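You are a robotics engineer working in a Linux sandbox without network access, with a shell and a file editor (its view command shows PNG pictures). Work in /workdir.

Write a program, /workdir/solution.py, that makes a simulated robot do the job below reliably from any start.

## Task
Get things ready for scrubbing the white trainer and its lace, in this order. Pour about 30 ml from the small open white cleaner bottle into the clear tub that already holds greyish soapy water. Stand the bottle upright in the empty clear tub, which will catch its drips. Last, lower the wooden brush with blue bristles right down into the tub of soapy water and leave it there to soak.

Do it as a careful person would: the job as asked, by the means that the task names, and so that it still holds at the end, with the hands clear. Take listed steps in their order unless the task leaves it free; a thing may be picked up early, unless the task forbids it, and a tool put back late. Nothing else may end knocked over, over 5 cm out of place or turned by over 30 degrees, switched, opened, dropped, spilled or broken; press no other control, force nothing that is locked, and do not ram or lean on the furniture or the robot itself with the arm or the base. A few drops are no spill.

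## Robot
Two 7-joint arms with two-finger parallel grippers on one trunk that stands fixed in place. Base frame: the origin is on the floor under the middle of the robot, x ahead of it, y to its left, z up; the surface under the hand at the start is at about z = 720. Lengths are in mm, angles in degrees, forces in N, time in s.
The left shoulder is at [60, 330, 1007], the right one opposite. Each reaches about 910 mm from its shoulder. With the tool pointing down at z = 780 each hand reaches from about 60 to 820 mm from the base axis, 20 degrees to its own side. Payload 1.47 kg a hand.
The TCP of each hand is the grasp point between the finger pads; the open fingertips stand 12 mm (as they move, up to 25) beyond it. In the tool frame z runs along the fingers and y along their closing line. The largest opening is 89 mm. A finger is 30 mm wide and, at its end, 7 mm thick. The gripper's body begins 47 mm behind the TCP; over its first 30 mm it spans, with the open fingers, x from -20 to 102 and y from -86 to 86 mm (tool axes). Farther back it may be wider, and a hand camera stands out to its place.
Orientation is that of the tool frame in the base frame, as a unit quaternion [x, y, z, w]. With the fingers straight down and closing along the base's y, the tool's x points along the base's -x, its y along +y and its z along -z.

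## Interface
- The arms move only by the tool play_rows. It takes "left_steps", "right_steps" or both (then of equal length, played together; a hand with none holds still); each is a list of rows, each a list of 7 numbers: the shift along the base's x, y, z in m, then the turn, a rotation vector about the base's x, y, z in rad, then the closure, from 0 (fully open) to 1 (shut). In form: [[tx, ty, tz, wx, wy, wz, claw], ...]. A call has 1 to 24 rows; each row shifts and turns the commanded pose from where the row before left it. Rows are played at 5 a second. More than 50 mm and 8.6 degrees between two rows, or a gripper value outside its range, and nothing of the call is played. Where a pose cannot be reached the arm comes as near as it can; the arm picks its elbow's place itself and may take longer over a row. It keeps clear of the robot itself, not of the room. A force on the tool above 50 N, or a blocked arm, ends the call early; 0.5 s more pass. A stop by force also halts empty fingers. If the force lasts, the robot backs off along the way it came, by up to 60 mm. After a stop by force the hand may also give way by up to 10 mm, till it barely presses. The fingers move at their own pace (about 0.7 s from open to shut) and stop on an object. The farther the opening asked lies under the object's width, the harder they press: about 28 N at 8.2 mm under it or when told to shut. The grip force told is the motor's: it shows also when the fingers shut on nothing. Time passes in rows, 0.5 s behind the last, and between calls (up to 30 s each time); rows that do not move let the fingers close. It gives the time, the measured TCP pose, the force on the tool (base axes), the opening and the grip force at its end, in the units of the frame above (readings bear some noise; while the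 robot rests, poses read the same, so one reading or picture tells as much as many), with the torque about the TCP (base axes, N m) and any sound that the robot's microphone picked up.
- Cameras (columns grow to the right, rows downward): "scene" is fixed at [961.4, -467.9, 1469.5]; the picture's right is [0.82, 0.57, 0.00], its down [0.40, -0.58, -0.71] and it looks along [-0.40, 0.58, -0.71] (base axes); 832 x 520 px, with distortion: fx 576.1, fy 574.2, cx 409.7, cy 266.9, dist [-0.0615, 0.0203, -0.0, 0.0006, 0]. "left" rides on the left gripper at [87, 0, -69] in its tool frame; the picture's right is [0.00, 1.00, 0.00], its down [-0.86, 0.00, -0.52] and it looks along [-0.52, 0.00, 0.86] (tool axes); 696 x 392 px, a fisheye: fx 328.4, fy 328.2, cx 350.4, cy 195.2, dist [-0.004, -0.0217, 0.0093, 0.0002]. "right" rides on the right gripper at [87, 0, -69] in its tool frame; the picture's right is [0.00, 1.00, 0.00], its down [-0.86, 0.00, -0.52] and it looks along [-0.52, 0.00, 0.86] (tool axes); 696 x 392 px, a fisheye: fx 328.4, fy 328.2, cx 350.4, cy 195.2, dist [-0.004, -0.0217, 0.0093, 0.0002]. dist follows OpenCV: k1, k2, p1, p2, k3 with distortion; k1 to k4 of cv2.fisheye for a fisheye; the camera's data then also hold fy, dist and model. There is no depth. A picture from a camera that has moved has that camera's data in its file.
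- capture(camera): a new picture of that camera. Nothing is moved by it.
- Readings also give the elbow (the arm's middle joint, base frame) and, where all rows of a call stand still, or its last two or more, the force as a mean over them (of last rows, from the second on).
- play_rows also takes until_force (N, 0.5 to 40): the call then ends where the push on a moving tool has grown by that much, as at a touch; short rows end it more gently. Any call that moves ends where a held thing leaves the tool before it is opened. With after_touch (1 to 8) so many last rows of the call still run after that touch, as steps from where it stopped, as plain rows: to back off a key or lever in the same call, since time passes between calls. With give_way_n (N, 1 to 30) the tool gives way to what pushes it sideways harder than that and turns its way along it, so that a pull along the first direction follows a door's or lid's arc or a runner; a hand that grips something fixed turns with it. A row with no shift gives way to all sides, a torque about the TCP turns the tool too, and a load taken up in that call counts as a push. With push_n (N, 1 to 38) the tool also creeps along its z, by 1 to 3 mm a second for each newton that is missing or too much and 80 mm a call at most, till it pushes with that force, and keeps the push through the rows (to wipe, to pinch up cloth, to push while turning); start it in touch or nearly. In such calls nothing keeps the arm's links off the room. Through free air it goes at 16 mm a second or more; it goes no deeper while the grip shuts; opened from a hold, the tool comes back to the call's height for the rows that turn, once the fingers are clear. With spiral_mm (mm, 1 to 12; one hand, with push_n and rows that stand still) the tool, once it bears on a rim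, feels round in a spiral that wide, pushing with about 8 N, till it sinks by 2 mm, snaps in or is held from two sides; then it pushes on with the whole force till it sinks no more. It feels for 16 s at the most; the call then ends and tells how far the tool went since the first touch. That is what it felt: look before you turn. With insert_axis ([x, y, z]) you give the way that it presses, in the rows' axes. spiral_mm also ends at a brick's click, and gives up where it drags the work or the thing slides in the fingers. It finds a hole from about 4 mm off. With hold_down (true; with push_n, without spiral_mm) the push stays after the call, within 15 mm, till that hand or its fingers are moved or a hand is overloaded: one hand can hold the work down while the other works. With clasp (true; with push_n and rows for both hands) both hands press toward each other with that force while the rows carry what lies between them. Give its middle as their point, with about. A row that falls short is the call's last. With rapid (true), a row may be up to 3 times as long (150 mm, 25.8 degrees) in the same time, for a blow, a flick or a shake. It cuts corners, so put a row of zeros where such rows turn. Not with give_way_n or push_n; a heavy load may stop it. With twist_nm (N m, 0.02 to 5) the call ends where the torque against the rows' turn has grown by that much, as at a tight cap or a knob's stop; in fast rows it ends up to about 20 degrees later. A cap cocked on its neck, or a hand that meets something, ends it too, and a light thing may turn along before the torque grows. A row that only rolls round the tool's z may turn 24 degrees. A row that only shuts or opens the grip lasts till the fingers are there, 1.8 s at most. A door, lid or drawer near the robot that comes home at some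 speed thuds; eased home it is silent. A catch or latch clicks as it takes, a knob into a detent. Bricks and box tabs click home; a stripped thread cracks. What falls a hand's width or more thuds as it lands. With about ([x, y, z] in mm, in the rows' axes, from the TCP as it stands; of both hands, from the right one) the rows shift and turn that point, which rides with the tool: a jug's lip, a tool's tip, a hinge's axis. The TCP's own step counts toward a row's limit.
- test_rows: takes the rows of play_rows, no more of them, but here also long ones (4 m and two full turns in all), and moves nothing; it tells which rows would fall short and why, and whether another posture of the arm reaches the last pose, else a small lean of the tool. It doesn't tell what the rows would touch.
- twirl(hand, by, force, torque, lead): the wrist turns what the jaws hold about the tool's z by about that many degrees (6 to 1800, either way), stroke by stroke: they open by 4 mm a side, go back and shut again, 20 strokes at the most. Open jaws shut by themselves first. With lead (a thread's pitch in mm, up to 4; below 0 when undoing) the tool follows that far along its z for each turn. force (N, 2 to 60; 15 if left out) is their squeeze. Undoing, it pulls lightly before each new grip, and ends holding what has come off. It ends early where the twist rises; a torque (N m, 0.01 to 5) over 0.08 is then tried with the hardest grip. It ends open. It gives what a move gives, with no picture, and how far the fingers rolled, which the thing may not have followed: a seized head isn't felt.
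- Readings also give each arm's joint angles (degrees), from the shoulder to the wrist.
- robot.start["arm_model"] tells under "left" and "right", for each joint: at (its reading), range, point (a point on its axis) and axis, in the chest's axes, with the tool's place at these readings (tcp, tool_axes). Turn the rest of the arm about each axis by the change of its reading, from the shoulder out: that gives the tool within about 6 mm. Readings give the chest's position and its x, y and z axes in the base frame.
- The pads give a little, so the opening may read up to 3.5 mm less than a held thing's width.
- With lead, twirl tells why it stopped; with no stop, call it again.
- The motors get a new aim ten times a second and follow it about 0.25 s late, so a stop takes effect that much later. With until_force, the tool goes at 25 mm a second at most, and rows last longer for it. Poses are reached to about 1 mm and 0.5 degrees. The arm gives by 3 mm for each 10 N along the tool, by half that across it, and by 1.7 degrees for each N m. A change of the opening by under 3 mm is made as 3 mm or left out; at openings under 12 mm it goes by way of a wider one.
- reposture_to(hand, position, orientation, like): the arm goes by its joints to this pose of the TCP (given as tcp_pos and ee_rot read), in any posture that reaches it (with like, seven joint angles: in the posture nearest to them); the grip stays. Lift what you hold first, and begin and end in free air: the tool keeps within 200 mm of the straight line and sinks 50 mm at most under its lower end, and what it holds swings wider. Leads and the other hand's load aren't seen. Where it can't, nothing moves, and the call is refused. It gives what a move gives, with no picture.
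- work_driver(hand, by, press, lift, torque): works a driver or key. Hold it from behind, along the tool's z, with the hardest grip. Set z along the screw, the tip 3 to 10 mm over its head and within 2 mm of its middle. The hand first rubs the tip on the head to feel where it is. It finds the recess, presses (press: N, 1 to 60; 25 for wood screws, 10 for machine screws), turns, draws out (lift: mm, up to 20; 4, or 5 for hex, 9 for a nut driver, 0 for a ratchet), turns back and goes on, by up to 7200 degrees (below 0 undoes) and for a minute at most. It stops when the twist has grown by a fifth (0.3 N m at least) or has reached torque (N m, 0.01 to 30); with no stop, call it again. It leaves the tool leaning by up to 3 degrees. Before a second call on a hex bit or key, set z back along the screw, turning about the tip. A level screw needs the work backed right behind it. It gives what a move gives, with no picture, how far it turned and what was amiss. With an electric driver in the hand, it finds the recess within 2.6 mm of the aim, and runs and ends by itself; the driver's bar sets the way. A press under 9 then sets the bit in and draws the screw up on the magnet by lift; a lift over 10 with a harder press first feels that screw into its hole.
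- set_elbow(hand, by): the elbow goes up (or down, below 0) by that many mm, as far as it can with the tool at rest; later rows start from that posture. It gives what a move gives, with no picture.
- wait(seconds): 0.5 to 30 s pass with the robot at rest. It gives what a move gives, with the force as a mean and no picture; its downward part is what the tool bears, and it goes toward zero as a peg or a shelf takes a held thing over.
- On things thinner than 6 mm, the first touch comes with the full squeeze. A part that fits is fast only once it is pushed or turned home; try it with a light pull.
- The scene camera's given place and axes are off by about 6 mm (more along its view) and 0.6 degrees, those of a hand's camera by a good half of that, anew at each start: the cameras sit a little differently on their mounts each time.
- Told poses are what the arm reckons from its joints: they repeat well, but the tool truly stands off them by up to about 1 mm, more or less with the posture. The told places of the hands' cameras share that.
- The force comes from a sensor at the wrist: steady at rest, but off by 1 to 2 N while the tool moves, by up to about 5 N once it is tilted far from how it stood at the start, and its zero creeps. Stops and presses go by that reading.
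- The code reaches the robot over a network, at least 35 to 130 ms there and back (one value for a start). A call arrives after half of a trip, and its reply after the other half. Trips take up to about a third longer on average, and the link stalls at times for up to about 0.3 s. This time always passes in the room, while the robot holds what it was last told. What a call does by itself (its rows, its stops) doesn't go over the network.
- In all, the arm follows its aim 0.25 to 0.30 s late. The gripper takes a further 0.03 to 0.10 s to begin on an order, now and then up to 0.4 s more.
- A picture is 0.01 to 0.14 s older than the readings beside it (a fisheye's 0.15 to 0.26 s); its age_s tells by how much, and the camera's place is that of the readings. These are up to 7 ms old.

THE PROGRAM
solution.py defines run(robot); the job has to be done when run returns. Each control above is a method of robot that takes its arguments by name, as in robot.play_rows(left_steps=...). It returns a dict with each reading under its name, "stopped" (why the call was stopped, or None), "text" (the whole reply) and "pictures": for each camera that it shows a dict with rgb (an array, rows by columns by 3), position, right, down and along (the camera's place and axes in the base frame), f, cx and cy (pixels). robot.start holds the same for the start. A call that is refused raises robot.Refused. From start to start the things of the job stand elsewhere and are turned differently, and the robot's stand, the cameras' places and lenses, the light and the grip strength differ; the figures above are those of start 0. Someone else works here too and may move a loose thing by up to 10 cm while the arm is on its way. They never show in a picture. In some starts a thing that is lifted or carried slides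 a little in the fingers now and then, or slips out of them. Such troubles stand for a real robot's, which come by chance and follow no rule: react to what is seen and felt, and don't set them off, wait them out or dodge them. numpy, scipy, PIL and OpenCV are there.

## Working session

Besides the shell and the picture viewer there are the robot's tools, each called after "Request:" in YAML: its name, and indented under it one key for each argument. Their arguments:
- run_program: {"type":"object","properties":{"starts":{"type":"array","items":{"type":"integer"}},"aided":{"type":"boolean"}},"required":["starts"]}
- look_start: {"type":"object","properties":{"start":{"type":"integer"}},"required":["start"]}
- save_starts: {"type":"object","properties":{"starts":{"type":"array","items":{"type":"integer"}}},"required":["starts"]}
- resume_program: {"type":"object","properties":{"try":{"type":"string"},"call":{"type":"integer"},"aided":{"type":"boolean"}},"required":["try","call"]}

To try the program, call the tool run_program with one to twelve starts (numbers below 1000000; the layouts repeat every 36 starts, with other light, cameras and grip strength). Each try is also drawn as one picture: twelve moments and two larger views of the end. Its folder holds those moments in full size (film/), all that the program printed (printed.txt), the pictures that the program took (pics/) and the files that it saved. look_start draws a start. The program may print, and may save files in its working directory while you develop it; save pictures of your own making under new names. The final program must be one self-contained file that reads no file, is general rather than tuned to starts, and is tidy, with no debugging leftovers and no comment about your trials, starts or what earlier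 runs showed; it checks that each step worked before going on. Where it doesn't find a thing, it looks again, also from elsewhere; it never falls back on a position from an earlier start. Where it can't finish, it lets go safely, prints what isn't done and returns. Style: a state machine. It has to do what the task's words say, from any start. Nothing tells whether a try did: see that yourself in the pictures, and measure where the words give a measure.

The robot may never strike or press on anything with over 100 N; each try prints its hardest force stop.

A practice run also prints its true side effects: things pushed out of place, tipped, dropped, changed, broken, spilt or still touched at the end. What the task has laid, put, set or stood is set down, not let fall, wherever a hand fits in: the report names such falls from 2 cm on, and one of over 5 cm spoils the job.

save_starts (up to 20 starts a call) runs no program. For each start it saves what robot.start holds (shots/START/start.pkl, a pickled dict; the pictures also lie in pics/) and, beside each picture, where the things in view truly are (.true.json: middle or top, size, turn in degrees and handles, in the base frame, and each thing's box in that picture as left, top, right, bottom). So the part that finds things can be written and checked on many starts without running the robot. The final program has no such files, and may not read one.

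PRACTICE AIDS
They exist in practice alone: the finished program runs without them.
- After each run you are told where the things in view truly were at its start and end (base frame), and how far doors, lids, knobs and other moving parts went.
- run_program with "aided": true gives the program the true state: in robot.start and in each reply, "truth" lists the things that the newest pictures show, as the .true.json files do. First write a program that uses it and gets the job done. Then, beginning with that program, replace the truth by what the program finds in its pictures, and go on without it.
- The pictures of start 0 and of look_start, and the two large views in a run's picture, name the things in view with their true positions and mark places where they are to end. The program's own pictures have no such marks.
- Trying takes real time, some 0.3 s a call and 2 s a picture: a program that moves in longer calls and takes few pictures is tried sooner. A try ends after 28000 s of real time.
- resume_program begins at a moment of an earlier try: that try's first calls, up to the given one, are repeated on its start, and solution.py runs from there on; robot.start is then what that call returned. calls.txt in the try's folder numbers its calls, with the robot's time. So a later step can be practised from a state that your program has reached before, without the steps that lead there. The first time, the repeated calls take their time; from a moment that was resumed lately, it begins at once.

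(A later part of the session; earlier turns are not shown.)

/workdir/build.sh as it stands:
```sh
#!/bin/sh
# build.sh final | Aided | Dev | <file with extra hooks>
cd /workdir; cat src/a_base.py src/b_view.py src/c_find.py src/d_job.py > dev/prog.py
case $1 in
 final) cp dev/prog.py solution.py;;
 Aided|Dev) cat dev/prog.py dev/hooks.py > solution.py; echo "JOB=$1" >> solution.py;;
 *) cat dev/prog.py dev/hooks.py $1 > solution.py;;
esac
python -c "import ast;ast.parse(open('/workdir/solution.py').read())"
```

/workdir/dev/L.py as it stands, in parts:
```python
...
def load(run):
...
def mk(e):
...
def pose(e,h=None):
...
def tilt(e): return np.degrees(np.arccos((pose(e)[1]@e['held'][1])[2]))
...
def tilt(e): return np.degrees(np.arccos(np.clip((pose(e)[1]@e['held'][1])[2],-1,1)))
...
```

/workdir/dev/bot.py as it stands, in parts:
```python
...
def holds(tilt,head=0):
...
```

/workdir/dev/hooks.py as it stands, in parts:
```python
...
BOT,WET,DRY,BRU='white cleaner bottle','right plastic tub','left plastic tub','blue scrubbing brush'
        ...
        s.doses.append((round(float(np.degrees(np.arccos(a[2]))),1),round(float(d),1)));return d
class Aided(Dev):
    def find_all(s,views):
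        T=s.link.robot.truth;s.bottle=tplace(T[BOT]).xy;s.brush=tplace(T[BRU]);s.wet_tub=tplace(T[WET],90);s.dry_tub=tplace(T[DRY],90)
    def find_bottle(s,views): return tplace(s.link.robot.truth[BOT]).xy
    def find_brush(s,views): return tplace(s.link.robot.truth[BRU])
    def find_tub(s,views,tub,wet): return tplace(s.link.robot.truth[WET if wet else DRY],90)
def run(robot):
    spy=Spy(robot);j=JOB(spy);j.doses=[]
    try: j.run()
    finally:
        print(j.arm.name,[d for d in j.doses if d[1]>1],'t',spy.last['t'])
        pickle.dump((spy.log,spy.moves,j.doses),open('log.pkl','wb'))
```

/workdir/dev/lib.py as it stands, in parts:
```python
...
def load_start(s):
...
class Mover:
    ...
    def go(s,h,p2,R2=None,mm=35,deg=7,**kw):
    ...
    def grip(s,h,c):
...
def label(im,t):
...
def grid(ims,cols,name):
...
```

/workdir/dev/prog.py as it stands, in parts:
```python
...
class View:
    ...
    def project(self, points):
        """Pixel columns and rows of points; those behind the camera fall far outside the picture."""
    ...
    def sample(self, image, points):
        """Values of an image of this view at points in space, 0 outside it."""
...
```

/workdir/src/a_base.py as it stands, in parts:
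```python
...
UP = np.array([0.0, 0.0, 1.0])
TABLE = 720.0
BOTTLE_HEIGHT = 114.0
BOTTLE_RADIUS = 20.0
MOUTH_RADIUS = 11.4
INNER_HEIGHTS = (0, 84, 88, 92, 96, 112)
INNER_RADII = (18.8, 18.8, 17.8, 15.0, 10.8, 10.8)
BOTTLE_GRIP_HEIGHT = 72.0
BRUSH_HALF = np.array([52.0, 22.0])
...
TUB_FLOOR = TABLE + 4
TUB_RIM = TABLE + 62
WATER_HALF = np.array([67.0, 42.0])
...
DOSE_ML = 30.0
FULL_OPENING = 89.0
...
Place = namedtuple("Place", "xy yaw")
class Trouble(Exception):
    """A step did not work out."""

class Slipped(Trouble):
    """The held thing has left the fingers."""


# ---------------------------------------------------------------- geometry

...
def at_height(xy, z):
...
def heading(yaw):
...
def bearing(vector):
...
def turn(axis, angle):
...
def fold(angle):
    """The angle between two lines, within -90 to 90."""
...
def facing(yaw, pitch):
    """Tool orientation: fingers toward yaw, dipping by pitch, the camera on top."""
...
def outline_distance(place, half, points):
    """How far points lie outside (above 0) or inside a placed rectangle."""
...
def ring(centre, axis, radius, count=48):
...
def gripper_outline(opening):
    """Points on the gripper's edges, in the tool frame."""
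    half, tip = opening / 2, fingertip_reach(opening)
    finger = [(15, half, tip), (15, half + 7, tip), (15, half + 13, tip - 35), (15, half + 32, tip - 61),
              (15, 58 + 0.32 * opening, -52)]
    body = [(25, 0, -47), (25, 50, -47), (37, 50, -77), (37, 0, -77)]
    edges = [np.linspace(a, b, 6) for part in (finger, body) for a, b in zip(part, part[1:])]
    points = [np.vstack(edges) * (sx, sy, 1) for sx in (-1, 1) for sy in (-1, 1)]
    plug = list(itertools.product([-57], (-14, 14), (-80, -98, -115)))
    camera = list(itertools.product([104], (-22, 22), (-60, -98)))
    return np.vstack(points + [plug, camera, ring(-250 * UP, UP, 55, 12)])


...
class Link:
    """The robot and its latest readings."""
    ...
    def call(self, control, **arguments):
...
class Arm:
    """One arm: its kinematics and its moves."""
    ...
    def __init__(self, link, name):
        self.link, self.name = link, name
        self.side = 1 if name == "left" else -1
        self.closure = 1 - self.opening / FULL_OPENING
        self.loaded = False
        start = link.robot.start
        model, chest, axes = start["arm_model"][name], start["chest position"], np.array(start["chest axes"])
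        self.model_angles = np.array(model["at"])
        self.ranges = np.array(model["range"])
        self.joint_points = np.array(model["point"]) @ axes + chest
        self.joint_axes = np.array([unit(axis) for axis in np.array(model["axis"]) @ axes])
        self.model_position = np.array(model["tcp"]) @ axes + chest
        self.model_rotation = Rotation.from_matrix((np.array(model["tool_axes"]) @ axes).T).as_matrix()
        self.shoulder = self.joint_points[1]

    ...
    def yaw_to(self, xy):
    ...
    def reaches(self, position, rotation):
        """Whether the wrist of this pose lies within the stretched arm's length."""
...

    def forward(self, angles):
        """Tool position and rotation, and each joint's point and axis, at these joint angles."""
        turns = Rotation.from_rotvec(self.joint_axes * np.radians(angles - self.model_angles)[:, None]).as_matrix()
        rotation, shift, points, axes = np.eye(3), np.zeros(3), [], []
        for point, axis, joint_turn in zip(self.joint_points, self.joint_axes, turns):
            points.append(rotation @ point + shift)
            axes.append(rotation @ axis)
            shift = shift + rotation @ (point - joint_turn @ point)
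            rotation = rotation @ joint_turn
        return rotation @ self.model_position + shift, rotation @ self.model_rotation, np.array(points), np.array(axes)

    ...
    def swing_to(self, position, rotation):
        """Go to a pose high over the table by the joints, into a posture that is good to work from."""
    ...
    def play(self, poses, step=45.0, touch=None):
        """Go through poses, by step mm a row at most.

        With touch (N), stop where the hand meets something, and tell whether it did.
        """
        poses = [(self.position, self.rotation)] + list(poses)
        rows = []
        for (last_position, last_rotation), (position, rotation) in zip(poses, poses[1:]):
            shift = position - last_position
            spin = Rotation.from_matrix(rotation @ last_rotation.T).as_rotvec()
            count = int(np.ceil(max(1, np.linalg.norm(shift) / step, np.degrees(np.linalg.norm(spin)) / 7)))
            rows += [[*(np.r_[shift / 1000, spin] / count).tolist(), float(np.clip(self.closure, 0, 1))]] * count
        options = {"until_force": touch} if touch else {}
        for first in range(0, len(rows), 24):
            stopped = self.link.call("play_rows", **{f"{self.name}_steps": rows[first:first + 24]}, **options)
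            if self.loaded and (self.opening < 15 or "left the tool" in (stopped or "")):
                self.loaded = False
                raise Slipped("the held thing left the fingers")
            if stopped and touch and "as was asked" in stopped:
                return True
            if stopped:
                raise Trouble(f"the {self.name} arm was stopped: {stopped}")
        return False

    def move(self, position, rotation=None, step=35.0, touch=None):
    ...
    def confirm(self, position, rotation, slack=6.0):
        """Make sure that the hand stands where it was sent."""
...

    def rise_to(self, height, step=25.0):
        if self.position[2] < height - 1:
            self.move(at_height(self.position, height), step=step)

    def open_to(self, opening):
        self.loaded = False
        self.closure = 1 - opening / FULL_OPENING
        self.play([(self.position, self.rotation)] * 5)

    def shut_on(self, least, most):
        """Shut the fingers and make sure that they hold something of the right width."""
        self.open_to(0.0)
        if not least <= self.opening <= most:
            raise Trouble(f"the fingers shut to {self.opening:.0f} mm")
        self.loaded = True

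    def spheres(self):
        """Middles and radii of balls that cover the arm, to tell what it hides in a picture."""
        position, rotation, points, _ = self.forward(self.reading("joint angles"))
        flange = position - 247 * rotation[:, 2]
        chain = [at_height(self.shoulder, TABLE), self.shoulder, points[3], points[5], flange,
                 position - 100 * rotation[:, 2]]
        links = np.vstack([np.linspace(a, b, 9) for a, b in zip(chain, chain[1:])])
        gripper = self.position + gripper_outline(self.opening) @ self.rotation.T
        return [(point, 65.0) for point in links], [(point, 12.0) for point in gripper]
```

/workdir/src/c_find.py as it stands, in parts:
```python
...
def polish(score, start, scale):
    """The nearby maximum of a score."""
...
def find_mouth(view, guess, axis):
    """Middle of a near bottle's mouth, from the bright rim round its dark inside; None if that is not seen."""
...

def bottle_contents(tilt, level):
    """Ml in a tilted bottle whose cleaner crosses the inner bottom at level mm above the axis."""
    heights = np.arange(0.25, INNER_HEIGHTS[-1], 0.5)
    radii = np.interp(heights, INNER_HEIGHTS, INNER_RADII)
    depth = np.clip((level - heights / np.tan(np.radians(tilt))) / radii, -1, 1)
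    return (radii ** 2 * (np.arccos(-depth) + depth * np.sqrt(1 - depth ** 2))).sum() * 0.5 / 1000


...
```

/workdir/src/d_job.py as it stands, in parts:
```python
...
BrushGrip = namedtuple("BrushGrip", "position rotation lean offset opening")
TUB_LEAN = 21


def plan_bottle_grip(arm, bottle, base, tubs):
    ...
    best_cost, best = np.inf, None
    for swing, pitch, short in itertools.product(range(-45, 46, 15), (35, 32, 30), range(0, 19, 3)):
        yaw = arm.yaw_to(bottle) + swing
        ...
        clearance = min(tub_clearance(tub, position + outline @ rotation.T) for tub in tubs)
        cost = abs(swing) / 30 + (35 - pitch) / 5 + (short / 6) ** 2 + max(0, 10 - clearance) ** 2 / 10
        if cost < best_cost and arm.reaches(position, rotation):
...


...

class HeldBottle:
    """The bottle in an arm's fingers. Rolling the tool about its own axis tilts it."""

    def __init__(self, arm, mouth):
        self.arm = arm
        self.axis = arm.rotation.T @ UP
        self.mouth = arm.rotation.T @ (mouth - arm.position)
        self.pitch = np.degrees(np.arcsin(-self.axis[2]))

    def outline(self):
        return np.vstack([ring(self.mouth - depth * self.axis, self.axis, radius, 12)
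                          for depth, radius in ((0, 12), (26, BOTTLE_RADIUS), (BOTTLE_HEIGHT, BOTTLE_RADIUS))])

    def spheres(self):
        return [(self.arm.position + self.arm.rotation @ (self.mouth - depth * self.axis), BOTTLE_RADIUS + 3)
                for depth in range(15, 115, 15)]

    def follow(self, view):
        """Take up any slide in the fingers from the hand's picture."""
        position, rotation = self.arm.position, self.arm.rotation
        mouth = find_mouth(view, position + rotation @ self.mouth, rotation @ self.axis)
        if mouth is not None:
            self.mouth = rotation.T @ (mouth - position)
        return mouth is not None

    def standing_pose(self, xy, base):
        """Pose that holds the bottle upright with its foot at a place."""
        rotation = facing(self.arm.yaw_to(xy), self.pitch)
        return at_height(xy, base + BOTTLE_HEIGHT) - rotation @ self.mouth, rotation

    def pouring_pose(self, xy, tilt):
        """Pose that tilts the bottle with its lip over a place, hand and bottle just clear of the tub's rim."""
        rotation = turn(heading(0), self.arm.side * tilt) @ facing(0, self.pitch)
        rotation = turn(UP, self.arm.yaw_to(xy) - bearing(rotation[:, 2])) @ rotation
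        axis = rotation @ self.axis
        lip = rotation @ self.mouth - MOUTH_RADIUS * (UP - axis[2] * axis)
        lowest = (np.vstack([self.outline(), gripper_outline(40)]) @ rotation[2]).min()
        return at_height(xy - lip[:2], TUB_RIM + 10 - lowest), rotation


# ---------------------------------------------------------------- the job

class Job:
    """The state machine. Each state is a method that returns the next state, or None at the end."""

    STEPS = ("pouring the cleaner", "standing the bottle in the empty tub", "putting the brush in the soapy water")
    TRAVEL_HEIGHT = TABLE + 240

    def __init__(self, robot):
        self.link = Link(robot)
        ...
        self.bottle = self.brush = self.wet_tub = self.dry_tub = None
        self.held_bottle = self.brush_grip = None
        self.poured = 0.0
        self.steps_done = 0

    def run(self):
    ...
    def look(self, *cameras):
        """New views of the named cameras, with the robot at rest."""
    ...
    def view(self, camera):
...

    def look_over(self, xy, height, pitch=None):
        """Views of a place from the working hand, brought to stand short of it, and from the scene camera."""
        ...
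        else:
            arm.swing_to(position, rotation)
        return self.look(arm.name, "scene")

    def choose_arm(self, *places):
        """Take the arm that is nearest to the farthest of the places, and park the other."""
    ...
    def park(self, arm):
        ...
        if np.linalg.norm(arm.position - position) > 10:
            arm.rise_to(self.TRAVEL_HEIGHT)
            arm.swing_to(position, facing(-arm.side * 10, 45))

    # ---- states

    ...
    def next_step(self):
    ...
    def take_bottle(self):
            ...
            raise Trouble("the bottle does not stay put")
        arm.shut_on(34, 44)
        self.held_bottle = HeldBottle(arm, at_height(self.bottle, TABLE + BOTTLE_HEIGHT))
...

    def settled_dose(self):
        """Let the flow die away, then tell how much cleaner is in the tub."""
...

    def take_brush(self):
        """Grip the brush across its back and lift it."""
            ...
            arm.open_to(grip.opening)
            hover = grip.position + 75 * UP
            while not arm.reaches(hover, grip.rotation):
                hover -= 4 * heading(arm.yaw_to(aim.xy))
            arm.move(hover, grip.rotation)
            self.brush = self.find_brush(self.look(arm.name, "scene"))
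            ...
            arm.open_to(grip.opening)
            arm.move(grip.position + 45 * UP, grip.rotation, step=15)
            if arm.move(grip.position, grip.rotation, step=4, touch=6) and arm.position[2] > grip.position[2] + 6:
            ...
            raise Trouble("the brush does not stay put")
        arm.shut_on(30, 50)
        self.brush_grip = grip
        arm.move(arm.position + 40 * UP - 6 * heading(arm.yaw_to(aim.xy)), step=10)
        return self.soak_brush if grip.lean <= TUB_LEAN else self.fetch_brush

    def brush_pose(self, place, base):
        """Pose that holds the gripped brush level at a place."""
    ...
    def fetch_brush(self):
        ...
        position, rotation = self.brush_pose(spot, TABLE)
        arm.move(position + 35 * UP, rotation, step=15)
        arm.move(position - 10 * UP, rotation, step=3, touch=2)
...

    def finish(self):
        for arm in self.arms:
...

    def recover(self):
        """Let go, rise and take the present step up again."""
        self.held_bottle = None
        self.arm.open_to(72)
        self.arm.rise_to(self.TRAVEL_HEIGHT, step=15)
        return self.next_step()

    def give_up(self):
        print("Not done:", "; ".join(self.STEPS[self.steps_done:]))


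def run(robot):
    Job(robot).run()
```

```bash
cd /workdir
cd dev; cat > t_up.py <<'E'
from L import *
ims=[]
for r in sys.argv[1:]:
    log,mv,d=load(r);P=[e for e in log if e['held'] and e['cam']!='scene' and tilt(e)<5]
    for e in (P[0],P[-1]):
        v=mk(e);p,R=pose(e);a=R@e['held'][1];m=find_mouth(v,p+R@e['held'][0],a)
        if m is None: continue
        u=v.project(m);K=4.;c=cv2.resize(cv2.getRectSubPix(v.rgb,(101,101),tuple(u)),None,fx=K,fy=K,interpolation=cv2.INTER_CUBIC)
        x=cv2.GaussianBlur(c,(0,0),3)+3;g=np.log(x[...,1]**2/x[...,0]/x[...,2])
        c=np.clip(c*2,0,255).astype(np.uint8);g=np.dstack([np.clip(128+g*600,0,255).astype(np.uint8)]*3)
        for V,col in((0,(255,255,0)),(20,(0,255,255)),(40,(255,0,0)),(60,(0,255,0))):
            for q in v.project(ring(m-(112-V/1.11)*a,a,18.8,36)):
                for im in(c,g): cv2.circle(im,tuple(((q-u+50.5)*K).astype(int).tolist()),1,col,-1)
        ims.append(np.vstack([label(c,r),g]))
grid(ims,4,'a')
E
python t_up.py 012_start12 012_start3 012_start2 010_start0
```

```text
(no output)
```

View /workdir/view/a.png

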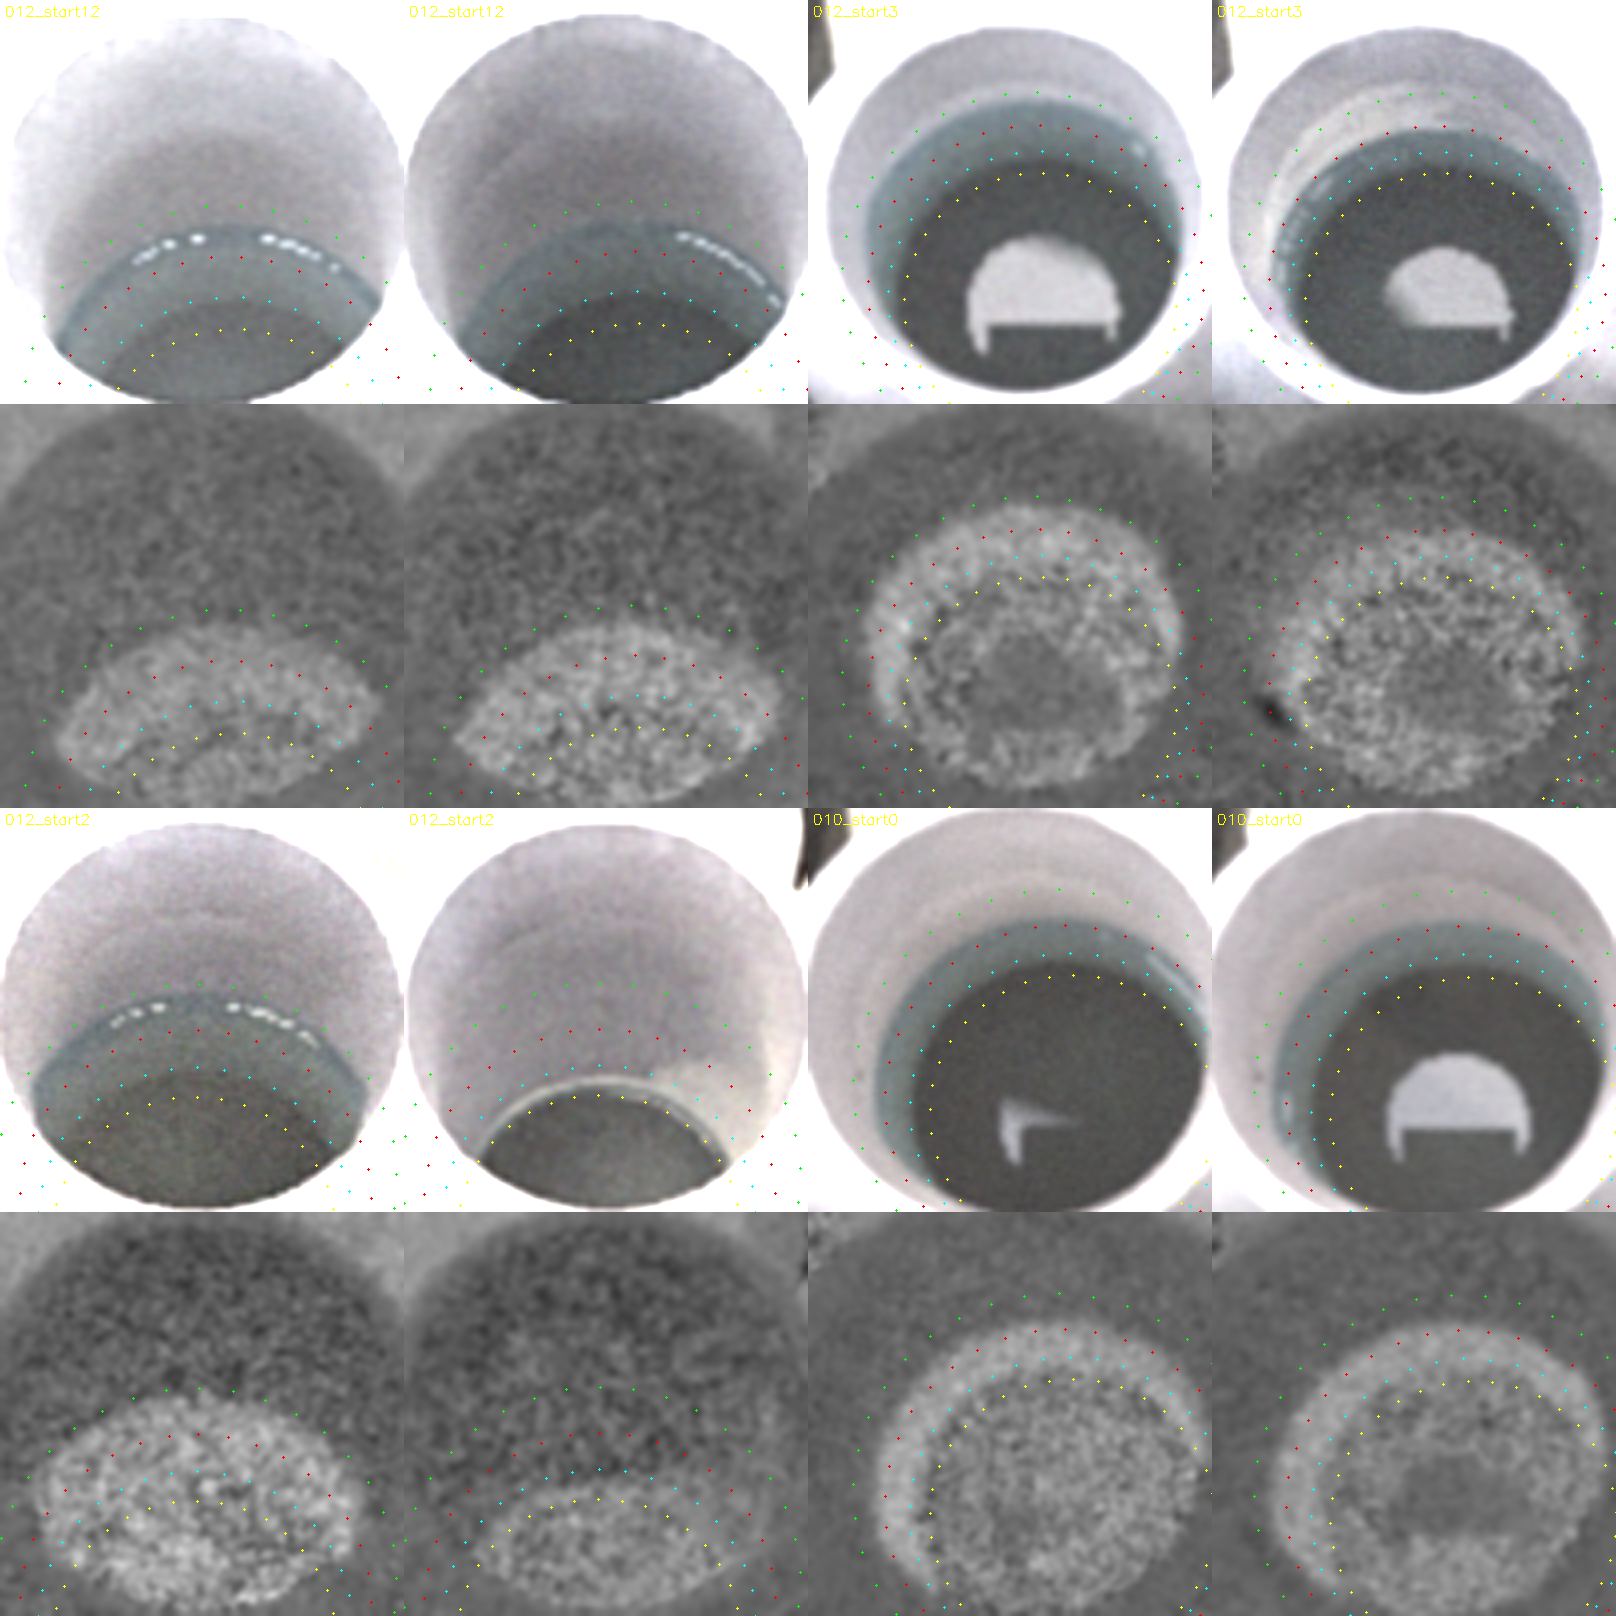

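```bash
cd /workdir
python - <<'E'
f='/workdir/src/c_find.py';s=open(f).read()
s=s[:s.index('def bottle_contents')]+'''def look_into_bottle(view, mouth, axis, hinge, play):
    """Ml of cleaner in the nearly upright bottle and its true axis, or None if the inside is not made out.

    Two rings show through the mouth: where the teal cleaner meets the wall, and the edge of the dark bottom, which
    refraction lifts by a quarter of the depth. The axis may be off by up to play degrees about the hinge.
    """
    colour = np.log(cv2.GaussianBlur(view.rgb, (0, 0), 0.8) + 10)
    features = np.dstack([colour.mean(axis=2), colour[..., 1] - colour[..., 0]])
    spokes = ring(np.zeros(3), axis, 1.0, 60)

    def tipped(pivot, lean):
        return turn(hinge, pivot) @ turn(np.cross(axis, hinge), lean)

    def edge(points, outward, now_axis):
        """How much darker and how much greener it is just inside a ring than outside, where the neck shows it."""
        outer, inner = points + 0.7 * outward, points - 0.7 * outward
        shown = 1.0
        for depth in (0, NECK_LENGTH):
            middle, rays = mouth - depth * now_axis, outer - view.origin
            crossing = view.origin + rays * ((middle - view.origin) @ now_axis / (rays @ now_axis))[..., None]
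            shown = shown * np.clip(NECK_RADIUS - 0.1 - np.linalg.norm(crossing - middle, axis=-1), 0, 0.5) * 2
        step = view.sample(features, inner) - view.sample(features, outer)
        return -shown * step[..., 0], shown * step[..., 1]

    def agreement(levels, pivot, lean):
        rotation = tipped(pivot, lean)
        now_axis, outward = rotation @ axis, spokes @ rotation.T
        bottom = mouth - INNER_HEIGHT * now_axis + INNER_RADIUS * outward
        depths = np.reshape(levels, (-1, 1, 1)) * now_axis[2] - INNER_RADIUS * outward[:, 2:]
        darker, greener = edge(bottom + depths / now_axis[2] * now_axis, outward, now_axis)
        surface = np.tanh(greener / 0.07) + 0.5 * np.tanh(darker / 0.2)
        darker, greener = edge(bottom + 0.25 * depths * UP, outward, now_axis)
        floor = np.tanh(darker / 0.25) - 0.5 * np.tanh(np.maximum(greener, 0) / 0.07)
        return (surface + floor).sum(axis=1) - 2 * (pivot / play) ** 2 - lean ** 2

    levels, pivots = np.arange(1.0, 80.0), np.arange(-play, play + 0.1, 0.25)
    scores = np.array([agreement(levels, pivot, 0) for pivot in pivots])
    row, column = np.unravel_index(scores.argmax(), scores.shape)
    (level, pivot, lean), score = polish(lambda x: agreement(*x)[0], np.array([levels[column], pivots[row], 0]),
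                                         (1.0, 0.2, 0.3))
    look_into_bottle.info = (round(score, 1), round(pivot, 1), round(lean, 1))
    if score < 5:
        return None
    return np.pi * INNER_RADIUS ** 2 * level / 1000, tipped(pivot, lean) @ axis
'''
open(f,'w').write(s)
f='/workdir/src/a_base.py';s=open(f).read()
s=s.replace("INNER_HEIGHTS = (0, 84, 88, 92, 96, 112)\nINNER_RADII = (18.8, 18.8, 17.8, 15.0, 10.8, 10.8)\n","NECK_RADIUS = 10.8\nNECK_LENGTH = 16.0\nINNER_RADIUS = 18.8\nINNER_HEIGHT = 112.0\n")
open(f,'w').write(s)
E
./build.sh Aided; cd dev; cat > t_gauge.py <<'E'
from L import *
import time
for r in sys.argv[1:]:
    log,mv,d=load(r);P=[e for e in log if e['held'] and e['cam']!='scene' and tilt(e)<15];m0=P[0]['held'][0];m=m0
    o=[]
    for e in P:
        v=mk(e);p,R=pose(e);a=R@e['held'][1];t=time.time();mm=find_mouth(v,p+R@e['held'][0],a)
        if mm is None: o.append(f'no mouth {find_mouth.score:.2f}');continue
        for play in (1.5,14):
            V=look_into_bottle(v,mm,a,R[:,1],play)
            o.append(f'{V and round(V[0],1)} '+' '.join(map(str,look_into_bottle.info)))
        o[-1]+=f' T{e["truth"][BOT]["tilt"]} ;'
    print(r,' | '.join(o),round(time.time()-t,2))
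E
python t_gauge.py 012_start0 012_start12 012_start3 012_start2 011_start0 010_start0 010_start12
```

```text
012_start0 42.3 45.4 0.3 0.3 | 42.2 45.5 0.3 0.2 T0 ; | no mouth 0.27 | no mouth 0.28 0.4
012_start12 52.1 23.6 0.6 -0.1 | 52.3 24.0 0.6 -0.1 T0 ; | 51.6 26.1 0.7 -0.2 | 51.2 26.6 0.8 -0.2 T0 ; 1.06
012_start3 53.1 34.1 0.2 -0.1 | 53.0 34.1 0.2 -0.0 T0 ; | 53.0 32.4 0.1 0.1 | 52.9 32.4 0.1 0.1 T0 ; | 38.2 41.5 0.0 0.1 | 38.2 41.5 0.0 0.1 T0 ; 1.01
012_start2 55.2 25.4 0.6 -0.2 | 55.1 25.7 0.6 -0.2 T0 ; | 55.8 27.2 0.3 -0.4 | 55.6 27.3 0.3 -0.5 T0 ; | 7.6 32.3 0.1 -0.2 | 7.4 32.3 0.1 -0.2 T0 ; 1.06
011_start0 38.5 51.7 0.2 0.6 | 38.6 51.7 0.2 0.6 T0 ; | 38.1 51.3 0.2 0.7 | 38.1 51.3 0.2 0.8 T0 ; | no mouth 0.32 0.32
010_start0 43.3 46.4 0.2 0.5 | 43.0 46.5 0.3 0.5 T0 ; | 42.2 44.1 0.2 0.8 | 42.1 44.2 0.2 0.8 T0 ; 0.87
010_start12 52.3 24.6 0.6 -0.1 | 52.1 24.9 0.6 -0.1 T0 ; | 52.6 30.3 0.5 -0.2 | 52.4 30.5 0.5 -0.2 T0 ; | 50.8 31.9 2.0 -0.5 | 49.6 35.8 2.2 -0.5 T2 ; 1.02
```

```bash
cd /workdir
cd dev; python - <<'E'
from L import *
from lib import load_start
class R: pass
r=R();r.start=load_start(12)[0];a=Arm(Link(r),'left')
log,mv,d=load('012_start12')
for m in mv:
    if m[2]['stopped'] and 'blocked' in m[2]['stopped']: print(m[2]['left_tcp_pos'],a.forward(np.array(m[2]['left_joint angles']))[2][3:].round())
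log,mv,d=load('012_start2');e=[e for e in log if e['held'] and tilt(e)>99][0];print(pose(e)[0],a.forward(np.array(e['read']['left_joint angles']))[2][3:].round())
E
cd ../src; python - <<'E'
f='a_base.py';s=open(f).read()
s=s.replace('''class Slipped(Trouble):
    """The held thing has left the fingers."""


''','')
s=s.replace('''        self.loaded = False
        start = link''','''        self.held_width = None
        start = link''')
s=s.replace('''            if self.loaded and (self.opening < 15 or "left the tool" in (stopped or "")):
                self.loaded = False
                raise Slipped("the held thing left the fingers")
''','''            if self.held_width and self.opening < self.held_width - 9:
                raise Trouble("the held thing has slipped")
''')
s=s.replace('''    def forward(self, angles):''','''    def within_reach(self, position, rotation):
        """The position, drawn in toward the shoulder as far as is needed to reach it."""
        inward = -3 * heading(self.yaw_to(position))
        return next((position + count * inward for count in range(100) if self.reaches(position + count * inward, rotation)),
                    position)

    def forward(self, angles):''')
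old=s[s.index("    def rise_to("):s.index("    def spheres(")]
new='''    def rise_to(self, height, step=25.0):
        if self.position[2] < height - 1:
            self.move(self.within_reach(at_height(self.position, height), self.rotation), step=step)

    def lower_onto(self, position, rotation, leeway):
        """Go down to a pose and a little beyond till the load rests; tell whether it does within leeway above it."""
        touched = (self.move(position + 14 * UP, rotation, step=4, touch=3)
                   or self.move(position - 12 * UP, rotation, step=2, touch=2.5))
        return touched and self.position[2] < position[2] + leeway

    def open_to(self, opening):
        self.held_width = None
        self.closure = 1 - opening / FULL_OPENING
        self.play([(self.position, self.rotation)] * 6)

    def shut_on(self, least, most):
        """Shut the fingers and make sure that they hold something of the right width."""
        self.open_to(0.0)
        if not least <= self.opening <= most:
            raise Trouble(f"the fingers shut to {self.opening:.0f} mm")
        self.held_width = self.opening

'''
s=s.replace(old,new)
s=s.replace("camera, ring(-250 * UP, UP, 55, 12)])","camera])")
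open(f,'w').write(s)
f='c_find.py';s=open(f).read()
s=s.replace("tipped(pivot, lean) @ axis\n","tipped(pivot, 0) @ axis\n")
open(f,'w').write(s)
f='d_job.py';s=open(f).read()
s=s.replace("(35, 32, 30), range(0, 19, 3)","(35, 32, 30), range(0, 19, 2)").replace("(short / 6) ** 2","((short + 2 * (35 - pitch) - 7) / 6) ** 2")
old=s[s.index("class HeldBottle"):s.index("# ---------------------------------------------------------------- the job")]
new='''class HeldBottle:
    """The bottle in an arm's fingers, in the tool frame, kept up to date from the hand's pictures."""

    def __init__(self, arm, mouth):
        self.arm = arm
        self.axis = arm.rotation.T @ UP
        self.mouth = arm.rotation.T @ (mouth - arm.position)
        self.gauged_mouth = None

    @property
    def pitch(self):
        """The tool's dip that holds the bottle upright."""
        return np.degrees(np.arcsin(-self.axis[2]))

    @property
    def tilt(self):
        return np.degrees(np.arccos(np.clip(self.arm.rotation[2] @ self.axis, -1, 1)))

    def outline(self):
        return np.vstack([ring(self.mouth - depth * self.axis, self.axis, radius, 12)
                          for depth, radius in ((0, 12), (26, BOTTLE_RADIUS), (BOTTLE_HEIGHT, BOTTLE_RADIUS))])

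    def spheres(self):
        return [(self.arm.position + self.arm.rotation @ (self.mouth - depth * self.axis), BOTTLE_RADIUS + 2)
                for depth in range(15, 115, 15)]

    def follow(self, view):
        """Find the mouth in the hand's picture, and tell how far it has slid since the bottle was last gauged."""
        position, rotation = self.arm.position, self.arm.rotation
        mouth = find_mouth(view, position + rotation @ self.mouth, rotation @ self.axis)
        if mouth is None:
            raise Trouble("the bottle's mouth is not seen in the hand")
        self.mouth = rotation.T @ (mouth - position)
        if self.mouth @ self.axis < 26:
            raise Trouble("the bottle has slid too far down")
        return 0.0 if self.gauged_mouth is None else np.linalg.norm(self.mouth - self.gauged_mouth)

    def gauge(self, view):
        """Ml in the upright bottle; also takes up how it has pivoted between the fingers."""
        slide = self.follow(view)
        position, rotation = self.arm.position, self.arm.rotation
        inside = look_into_bottle(view, position + rotation @ self.mouth, rotation @ self.axis, rotation[:, 1],
                                  min(2 + 2 * slide, 20))
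        if inside is None:
            raise Trouble("the cleaner's level is not seen")
        contents, axis = inside
        self.axis, self.gauged_mouth = rotation.T @ axis, self.mouth
        return contents

    def standing_pose(self, xy, base):
        """Pose that holds the bottle upright with its foot at a place."""
        rotation = facing(self.arm.yaw_to(xy), self.pitch)
        return at_height(xy, base + BOTTLE_HEIGHT) - rotation @ self.mouth, rotation

    def pouring_pose(self, xy, tilt):
        """Pose that tilts the bottle with its lip over a place, hand and bottle just clear of the tub's rim.

        It tips nearly sideways, so that a pivot between the fingers hardly changes its tilt.
        """
        rotation = turn(heading(90 - self.arm.side * 72), tilt) @ facing(0, self.pitch)
        rotation = turn(UP, self.arm.yaw_to(xy) - bearing(rotation[:, 2])) @ rotation
        axis = rotation @ self.axis
        lip = rotation @ self.mouth - MOUTH_RADIUS * (UP - axis[2] * axis)
        lowest = (np.vstack([self.outline(), gripper_outline(40)]) @ rotation[2]).min()
        wrist = -247 * rotation[2, 2] - 76
        return at_height(xy - lip[:2], max(TUB_RIM + 12 - lowest, TABLE + 75 - wrist)), rotation


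def tilt_that_leaves(contents):
    """The tilt at which the bottle stops running with so many ml left in it."""
    return 88 + (38 - contents) / ML_PER_DEGREE


'''
s=s.replace(old,new)
s=s.replace("TUB_LEAN = 21\n","TUB_LEAN = 21\nML_PER_DEGREE = 2.65\n")
s=s.replace('''        self.held_bottle = self.brush_grip = None
        self.poured = 0.0
''','''        self.held_bottle = self.brush_grip = self.taken_from = None
        self.first_contents = self.last_tilt = None
        self.poured = 0.0
''')
old=s[s.index("    def look_over("):s.index("    def choose_arm(")]
new='''    def look_over(self, xy, height, pitch):
        """Views of a place from the working hand, brought to stand short of it, and from the scene camera."""
        arm = self.arm
        yaw = arm.yaw_to(xy)
        rotation = facing(yaw, pitch)
        position = arm.within_reach(at_height(xy, height) - 50 * heading(yaw), rotation) - 20 * heading(yaw)
        if arm.held_width:
            arm.move(position, rotation)
        else:
            arm.swing_to(position, rotation)
        return self.look(arm.name, "scene")

'''
s=s.replace(old,new)
old=s[s.index("        arm.shut_on(34, 44)"):s.index("    def take_brush(")]
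new='''        self.taken_from = arm.position, arm.rotation
        arm.shut_on(34, 44)
        self.held_bottle = HeldBottle(arm, at_height(self.bottle, TABLE + BOTTLE_HEIGHT))
        contents = self.held_bottle.gauge(self.look(arm.name)[0])
        self.first_contents = self.first_contents or contents
        arm.rise_to(self.CARRY_HEIGHT, step=12)
        self.held_bottle.follow(self.look(arm.name)[0])
        return self.stand_bottle if self.steps_done else self.pour

    def bring_bottle_to(self, tub, wet):
        """Carry the bottle upright to a tub; tell where the tub is now and how many ml the bottle holds."""
        for _ in range(4):
            pitch = self.held_bottle.pitch
            views = self.look_over(tub.xy, self.CARRY_HEIGHT, pitch)
            contents = self.held_bottle.gauge(views[0])
            last, tub = tub, self.find_tub(views, tub, wet)
            if np.linalg.norm(tub.xy - last.xy) < 15 and abs(self.held_bottle.pitch - pitch) < 2:
                return tub, contents
        raise Trouble("tub or bottle does not stay put")

    def tilt_bottle(self, tilt, rate):
        """Go to a tilt by rate degrees a row, with the lip over the soapy tub."""
        bottle = self.held_bottle
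        tilts = np.linspace(bottle.tilt, tilt, int(abs(tilt - bottle.tilt) / rate) + 2)[1:]
        poses = [bottle.pouring_pose(self.wet_tub.xy, tilt) for tilt in tilts]
        self.arm.play(poses)
        self.arm.confirm(*poses[-1])

    def pour(self):
        """Gauge the bottle; while the dose is short, tilt it just so far that the missing part runs out."""
        bottle = self.held_bottle
        self.wet_tub, contents = self.bring_bottle_to(self.wet_tub, wet=True)
        self.poured = self.first_contents - contents
        missing = DOSE_ML - self.poured
        if missing < 3.5 or contents < 3:
            self.steps_done = 1
            return self.stand_bottle
        tilt = self.last_tilt + missing / ML_PER_DEGREE if self.last_tilt else tilt_that_leaves(contents - missing)
        tilt = min(tilt, 106)
        self.arm.move(*bottle.pouring_pose(self.wet_tub.xy, 0))
        self.tilt_bottle(tilt_that_leaves(contents) - 18, 4)
        views = self.look(self.arm.name, "scene")
        tub_shift = np.linalg.norm(self.find_tub(views, self.wet_tub, True).xy - self.wet_tub.xy)
        if bottle.follow(views[0]) < 3 and tub_shift < 15:
            self.tilt_bottle(tilt, 1.5)
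            self.last_tilt = tilt
            self.link.call("wait", seconds=6)
        self.tilt_bottle(0, 4)
        return self.pour

    def stand_bottle(self):
        """Set the bottle down in the middle of the empty tub and let go."""
        arm, bottle = self.arm, self.held_bottle
        self.dry_tub, _ = self.bring_bottle_to(self.dry_tub, wet=False)
        hover = bottle.standing_pose(self.dry_tub.xy, TUB_RIM + 25)
        arm.move(*hover)
        arm.confirm(*hover)
        views = self.look(arm.name, "scene")
        tub_shift = np.linalg.norm(self.find_tub(views, self.dry_tub, False).xy - self.dry_tub.xy)
        if bottle.follow(views[0]) > 3 or tub_shift > 12 or \\
                not arm.lower_onto(*bottle.standing_pose(self.dry_tub.xy, TUB_FLOOR), 15):
            arm.rise_to(self.CARRY_HEIGHT)
            return self.stand_bottle
        self.bottle = self.dry_tub.xy
        self.let_go(58)
        self.bottle = self.find_bottle(self.look(arm.name, "scene"))
        if outline_distance(self.dry_tub, WATER_HALF, self.bottle) > -10:
            raise Trouble("the bottle does not stand in the empty tub")
        self.steps_done = 2
        return self.take_brush

'''
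s=s.replace(old,new)
s=s.replace("    TRAVEL_HEIGHT = TABLE + 240\n","    TRAVEL_HEIGHT = TABLE + 240\n    CARRY_HEIGHT = TABLE + 205\n")
s=s.replace('''            hover = grip.position + 75 * UP
            while not arm.reaches(hover, grip.rotation):
                hover -= 4 * heading(arm.yaw_to(aim.xy))
''','''            hover = arm.within_reach(grip.position + 85 * UP, grip.rotation)
''')
s=s.replace("arm.move(grip.position + 45 * UP, grip.rotation, step=15)","arm.move(arm.within_reach(grip.position + 45 * UP, grip.rotation), grip.rotation, step=15)")
s=s.replace('''        arm.shut_on(30, 50)
        self.brush_grip = grip
        arm.move(arm.position + 40 * UP - 6 * heading(arm.yaw_to(aim.xy)), step=10)
''','''        self.taken_from, self.brush_grip = (arm.position, arm.rotation), grip
        arm.shut_on(30, 50)
        arm.rise_to(arm.position[2] + 50, step=10)
''')
old=s[s.index("        arm.move(position + 35 * UP, rotation, step=15)"):s.index("    def finish(")]
new='''        arm.move(position + 45 * UP, rotation, step=15)
        if not arm.lower_onto(position, rotation, 30):
            raise Trouble("the brush does not come to rest on the table")
        self.brush = spot
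        self.let_go(70)
        return self.take_brush

    def soak_brush(self):
        """Lower the brush to the floor of the soapy tub and let go."""
        arm = self.arm
        arm.rise_to(TABLE + 170)
        yaw = arm.yaw_to(self.wet_tub.xy)
        for height in (TUB_RIM + 90, TUB_RIM + 35):
            last = self.wet_tub
            yaw += fold(last.yaw - yaw)
            arm.move(*self.brush_pose(Place(last.xy, yaw), height))
            self.wet_tub = self.find_tub(self.look(arm.name, "scene"), last, True)
            if np.linalg.norm(self.wet_tub.xy - last.xy) > 12:
                return self.soak_brush
        place = Place(self.wet_tub.xy, yaw + fold(self.wet_tub.yaw - yaw))
        hover = self.brush_pose(place, TUB_RIM + 25)
        arm.move(*hover, step=10)
        arm.confirm(*hover)
        if not arm.lower_onto(*self.brush_pose(place, TUB_FLOOR), 30):
            return self.soak_brush
        self.brush = place
        self.let_go(arm.opening + 8)
        self.brush = self.find_brush(self.look(arm.name, "scene"))
        if outline_distance(self.wet_tub, WATER_HALF, self.brush.xy) > -15:
            raise Trouble("the brush does not lie in the soapy tub")
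        self.steps_done = 3
        return self.finish

'''
s=s.replace(old,new)
old=s[s.index("    def recover("):s.index("def run(robot)")]
new='''    def recover(self):
        """Put back whatever is still in the fingers, and take the present step up again."""
        self.put_back()
        return self.next_step()

    def give_up(self):
        print("Not done:", "; ".join(self.STEPS[self.steps_done:]) or "moving the hands clear")
        self.put_back()
        for arm in self.arms:
            self.park(arm)

    def put_back(self):
        arm = self.arm
        if arm.closure == 1 and arm.opening > 10:
            arm.held_width = None
            position, rotation = self.taken_from
            if self.held_bottle:
                if self.held_bottle.tilt > 25:
                    self.tilt_bottle(0, 4)
                rotation = facing(bearing(rotation[:, 2]), self.held_bottle.pitch)
            if np.linalg.norm(arm.position[:2] - position[:2]) > 25:
                arm.rise_to(self.CARRY_HEIGHT)
                arm.move(arm.within_reach(at_height(position, self.CARRY_HEIGHT), rotation), rotation)
            arm.lower_onto(position, rotation, np.inf)
        self.let_go(max(arm.opening, 58))

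    def let_go(self, opening):
        self.held_bottle = None
        self.arm.open_to(opening)
        self.arm.rise_to(TABLE + 165, step=10)


'''
s=s.replace(old,new)
s=s.replace('''        else:
            arm.swing_to(position, rotation)
        return self.look''','''        else:
            arm.rise_to(self.TRAVEL_HEIGHT)
            arm.swing_to(position, rotation)
        return self.look''')
open(f,'w').write(s)
f='../dev/hooks.py';s=open(f).read()
old=s[s.index("    def settled_dose"):s.index("class Aided")]
new='''    def bring_bottle_to(s,tub,wet):
        t,c=Job.bring_bottle_to(s,tub,wet);s.doses.append((s.last_tilt and round(float(s.last_tilt),1),round(float(c),1)));return t,c
'''
s=s.replace(old,new).replace("print(j.arm.name,[d for d in j.doses if d[1]>1],'t',spy.last['t'])","print(j.first_contents and round(j.first_contents,1),j.doses)")
open(f,'w').write(s)
E
cd ..; ./build.sh Aided
```

```text
[472.1, -111.5, 893.4] [[ 307.  190. 1096.]
 [ 312.   51.  774.]
 [ 312.   51.  774.]
 [ 380.    3.  864.]]
[ 468.6 -118.9  868.9] [[ 226.  104. 1107.]
 [ 329.   75.  772.]
 [ 329.   75.  772.]
 [ 375.   -3.  856.]]
```

Request:
run_program:
  starts: [36,39,68,71]
  aided: true

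```text
start 36: the program ran to its end; ended at 176 s after 128 calls; force stops 0; side effects: none; picture: runs/013_start36/film.png
truly, at the start (base frame, mm): white cleaner bottle middle [848.0, -51.0, 777.0], turned -92.0 degrees; right plastic tub middle [590.0, 67.0, 751.0], turned -96.0 degrees; left plastic tub middle [665.0, -136.0, 751.0], turned 82.0 degrees; blue scrubbing brush middle [863.0, 192.0, 737.0], turned 77.0 degrees; purple toothbrush middle [624.0, 211.0, 728.0], turned 40.0 degrees
truly, at the end (base frame, mm): white cleaner bottle middle [665.0, -135.0, 781.0], turned -92.0 degrees; right plastic tub middle [590.0, 67.0, 751.0], turned -96.0 degrees; left plastic tub middle [665.0, -136.0, 751.0], turned 82.0 degrees; blue scrubbing brush middle [591.0, 67.0, 741.0], turned -6.0 degrees; white shoelace middle [605.0, 479.0, 735.0]; black suede brush middle [680.0, 309.0, 730.0], turned -20.0 degrees; purple toothbrush middle [624.0, 211.0, 728.0], turned 40.0 degrees; unlaced white trainer middle [730.0, 536.0, 773.0], turned -138.0 degrees; red cloth middle [789.0, 404.0, 733.0], its own corners [[621.0, 409.0, 743.0], [802.0, 394.0, 725.0], [881.0, 487.0, 723.0], [838.0, 413.0, 773.0]], 45% lying open
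truly, parts that move: spray bottle trigger turns from 0 (shut) to 20 (open) degrees: -0 at the start, -0 to -0 on the way, -0 at the end; small spray bottle trigger turns from 0 (shut) to 20 (open) degrees: -0 at the start, -0 to -0 on the way, -0 at the end
Done: about 32 ml poured, the bottle stands in the empty tub, the brush soaks.
55.5 [(None, 54.6), (92.7, 23.5), (92.7, 24.8)]

start 39: the program ran to its end; ended at 172 s after 129 calls; force stops 0; side effects: none; picture: runs/013_start39/film.png
truly, at the start (base frame, mm): white cleaner bottle middle [735.0, -82.0, 777.0], turned -34.0 degrees; right plastic tub middle [630.0, -40.0, 751.0], turned 0.0 degrees; left plastic tub middle [796.0, -204.0, 751.0], turned -88.0 degrees; blue scrubbing brush middle [843.0, 97.0, 737.0], turned -164.0 degrees; purple toothbrush middle [624.0, 111.0, 728.0], turned 40.0 degrees
truly, at the end (base frame, mm): white cleaner bottle middle [796.0, -205.0, 781.0], turned -30.0 degrees; right plastic tub middle [630.0, -40.0, 751.0], turned 0.0 degrees; left plastic tub middle [796.0, -204.0, 751.0], turned -88.0 degrees; blue scrubbing brush middle [630.0, -45.0, 741.0], turned 95.0 degrees; white shoelace middle [605.0, 379.0, 735.0]; unlaced white trainer middle [730.0, 436.0, 773.0], turned -138.0 degrees; black suede brush middle [680.0, 209.0, 730.0], turned -20.0 degrees; sponge middle [780.0, -380.0, 736.0]
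truly, parts that move: spray bottle trigger turns from 0 (shut) to 20 (open) degrees: -0 at the start, -0 to -0 on the way, -0 at the end; small spray bottle trigger turns from 0 (shut) to 20 (open) degrees: -0 at the start, -0 to -0 on the way, -0 at the end
take_brush: the held thing has slipped
Done: about 41 ml poured, the bottle stands in the empty tub, the brush soaks.
55.2 [(None, 54.0), (92.8, 14.4), (92.8, 22.7)]

start 68: the program ran to its end; ended at 148 s after 104 calls; force stops 0; side effects: none; picture: runs/013_start68/film.png
truly, at the start (base frame, mm): white cleaner bottle middle [927.0, -175.0, 777.0], turned 63.0 degrees; right plastic tub middle [526.0, -233.0, 751.0], turned -89.0 degrees; left plastic tub middle [612.0, -367.0, 751.0], turned 86.0 degrees; blue scrubbing brush middle [733.0, -65.0, 737.0], turned -18.0 degrees; purple toothbrush middle [574.0, -38.0, 728.0], turned 40.0 degrees; sponge middle [730.0, -530.0, 736.0]; black suede brush middle [630.0, 59.0, 730.0], turned -20.0 degrees
truly, at the end (base frame, mm): white cleaner bottle middle [613.0, -367.0, 781.0], turned 50.0 degrees; right plastic tub middle [526.0, -233.0, 751.0], turned -89.0 degrees; left plastic tub middle [612.0, -367.0, 751.0], turned 86.0 degrees; blue scrubbing brush middle [526.0, -232.0, 741.0], turned 1.0 degrees; lace loop middle [590.0, 617.0, 813.0]; lace end middle [607.0, 643.0, 814.0]; white shoelace middle [555.0, 230.0, 735.0]; lace loop middle [574.0, 669.0, 817.0]; unlaced white trainer middle [680.0, 286.0, 773.0], turned -138.0 degrees; laced white trainer middle [584.0, 640.0, 777.0], turned -2.0 degrees; sponge middle [730.0, -530.0, 736.0]
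truly, parts that move: spray bottle trigger turns from 0 (shut) to 20 (open) degrees: -0 at the start, -0 to -0 on the way, -0 at the end
Done: about 50 ml poured, the bottle stands in the empty tub, the brush soaks.
46.4 [(None, 44.9), (96.1, -3.3), (96.1, -5.5)]

start 71: the program ran to its end; ended at 183 s after 128 calls; force stops 0; side effects: none; picture: runs/013_start71/film.png
truly, at the start (base frame, mm): white cleaner bottle middle [821.0, -58.0, 777.0], turned 150.0 degrees; right plastic tub middle [642.0, -10.0, 751.0], turned -70.0 degrees; left plastic tub middle [700.0, -160.0, 751.0], turned -90.0 degrees; blue scrubbing brush middle [864.0, 190.0, 737.0], turned 81.0 degrees; purple toothbrush middle [624.0, 161.0, 728.0], turned 40.0 degrees; white shoelace middle [605.0, 429.0, 735.0]; black suede brush middle [680.0, 259.0, 730.0], turned -20.0 degrees
truly, at the end (base frame, mm): white cleaner bottle middle [696.0, -161.0, 781.0], turned 145.0 degrees; right plastic tub middle [643.0, -8.0, 751.0], turned -70.0 degrees; left plastic tub middle [700.0, -160.0, 751.0], turned -90.0 degrees; blue scrubbing brush middle [632.0, -12.0, 741.0], turned -174.0 degrees; white shoelace middle [605.0, 429.0, 735.0]; unlaced white trainer middle [730.0, 486.0, 773.0], turned -138.0 degrees; black suede brush middle [680.0, 259.0, 730.0], turned -20.0 degrees; purple toothbrush middle [624.0, 161.0, 728.0], turned 40.0 degrees; sponge middle [780.0, -330.0, 736.0]; red cloth middle [789.0, 354.0, 733.0], its own corners [[621.0, 359.0, 743.0], [802.0, 344.0, 725.0], [881.0, 437.0, 723.0], [838.0, 363.0, 773.0]], 45% lying open
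truly, parts that move: spray bottle trigger turns from 0 (shut) to 20 (open) degrees: -0 at the start, -0 to -0 on the way, -0 at the end
Done: about 50 ml poured, the bottle stands in the empty tub, the brush soaks.
47.9 [(None, 46.3), (95.6, -2.5), (95.6, 1.2)]
```

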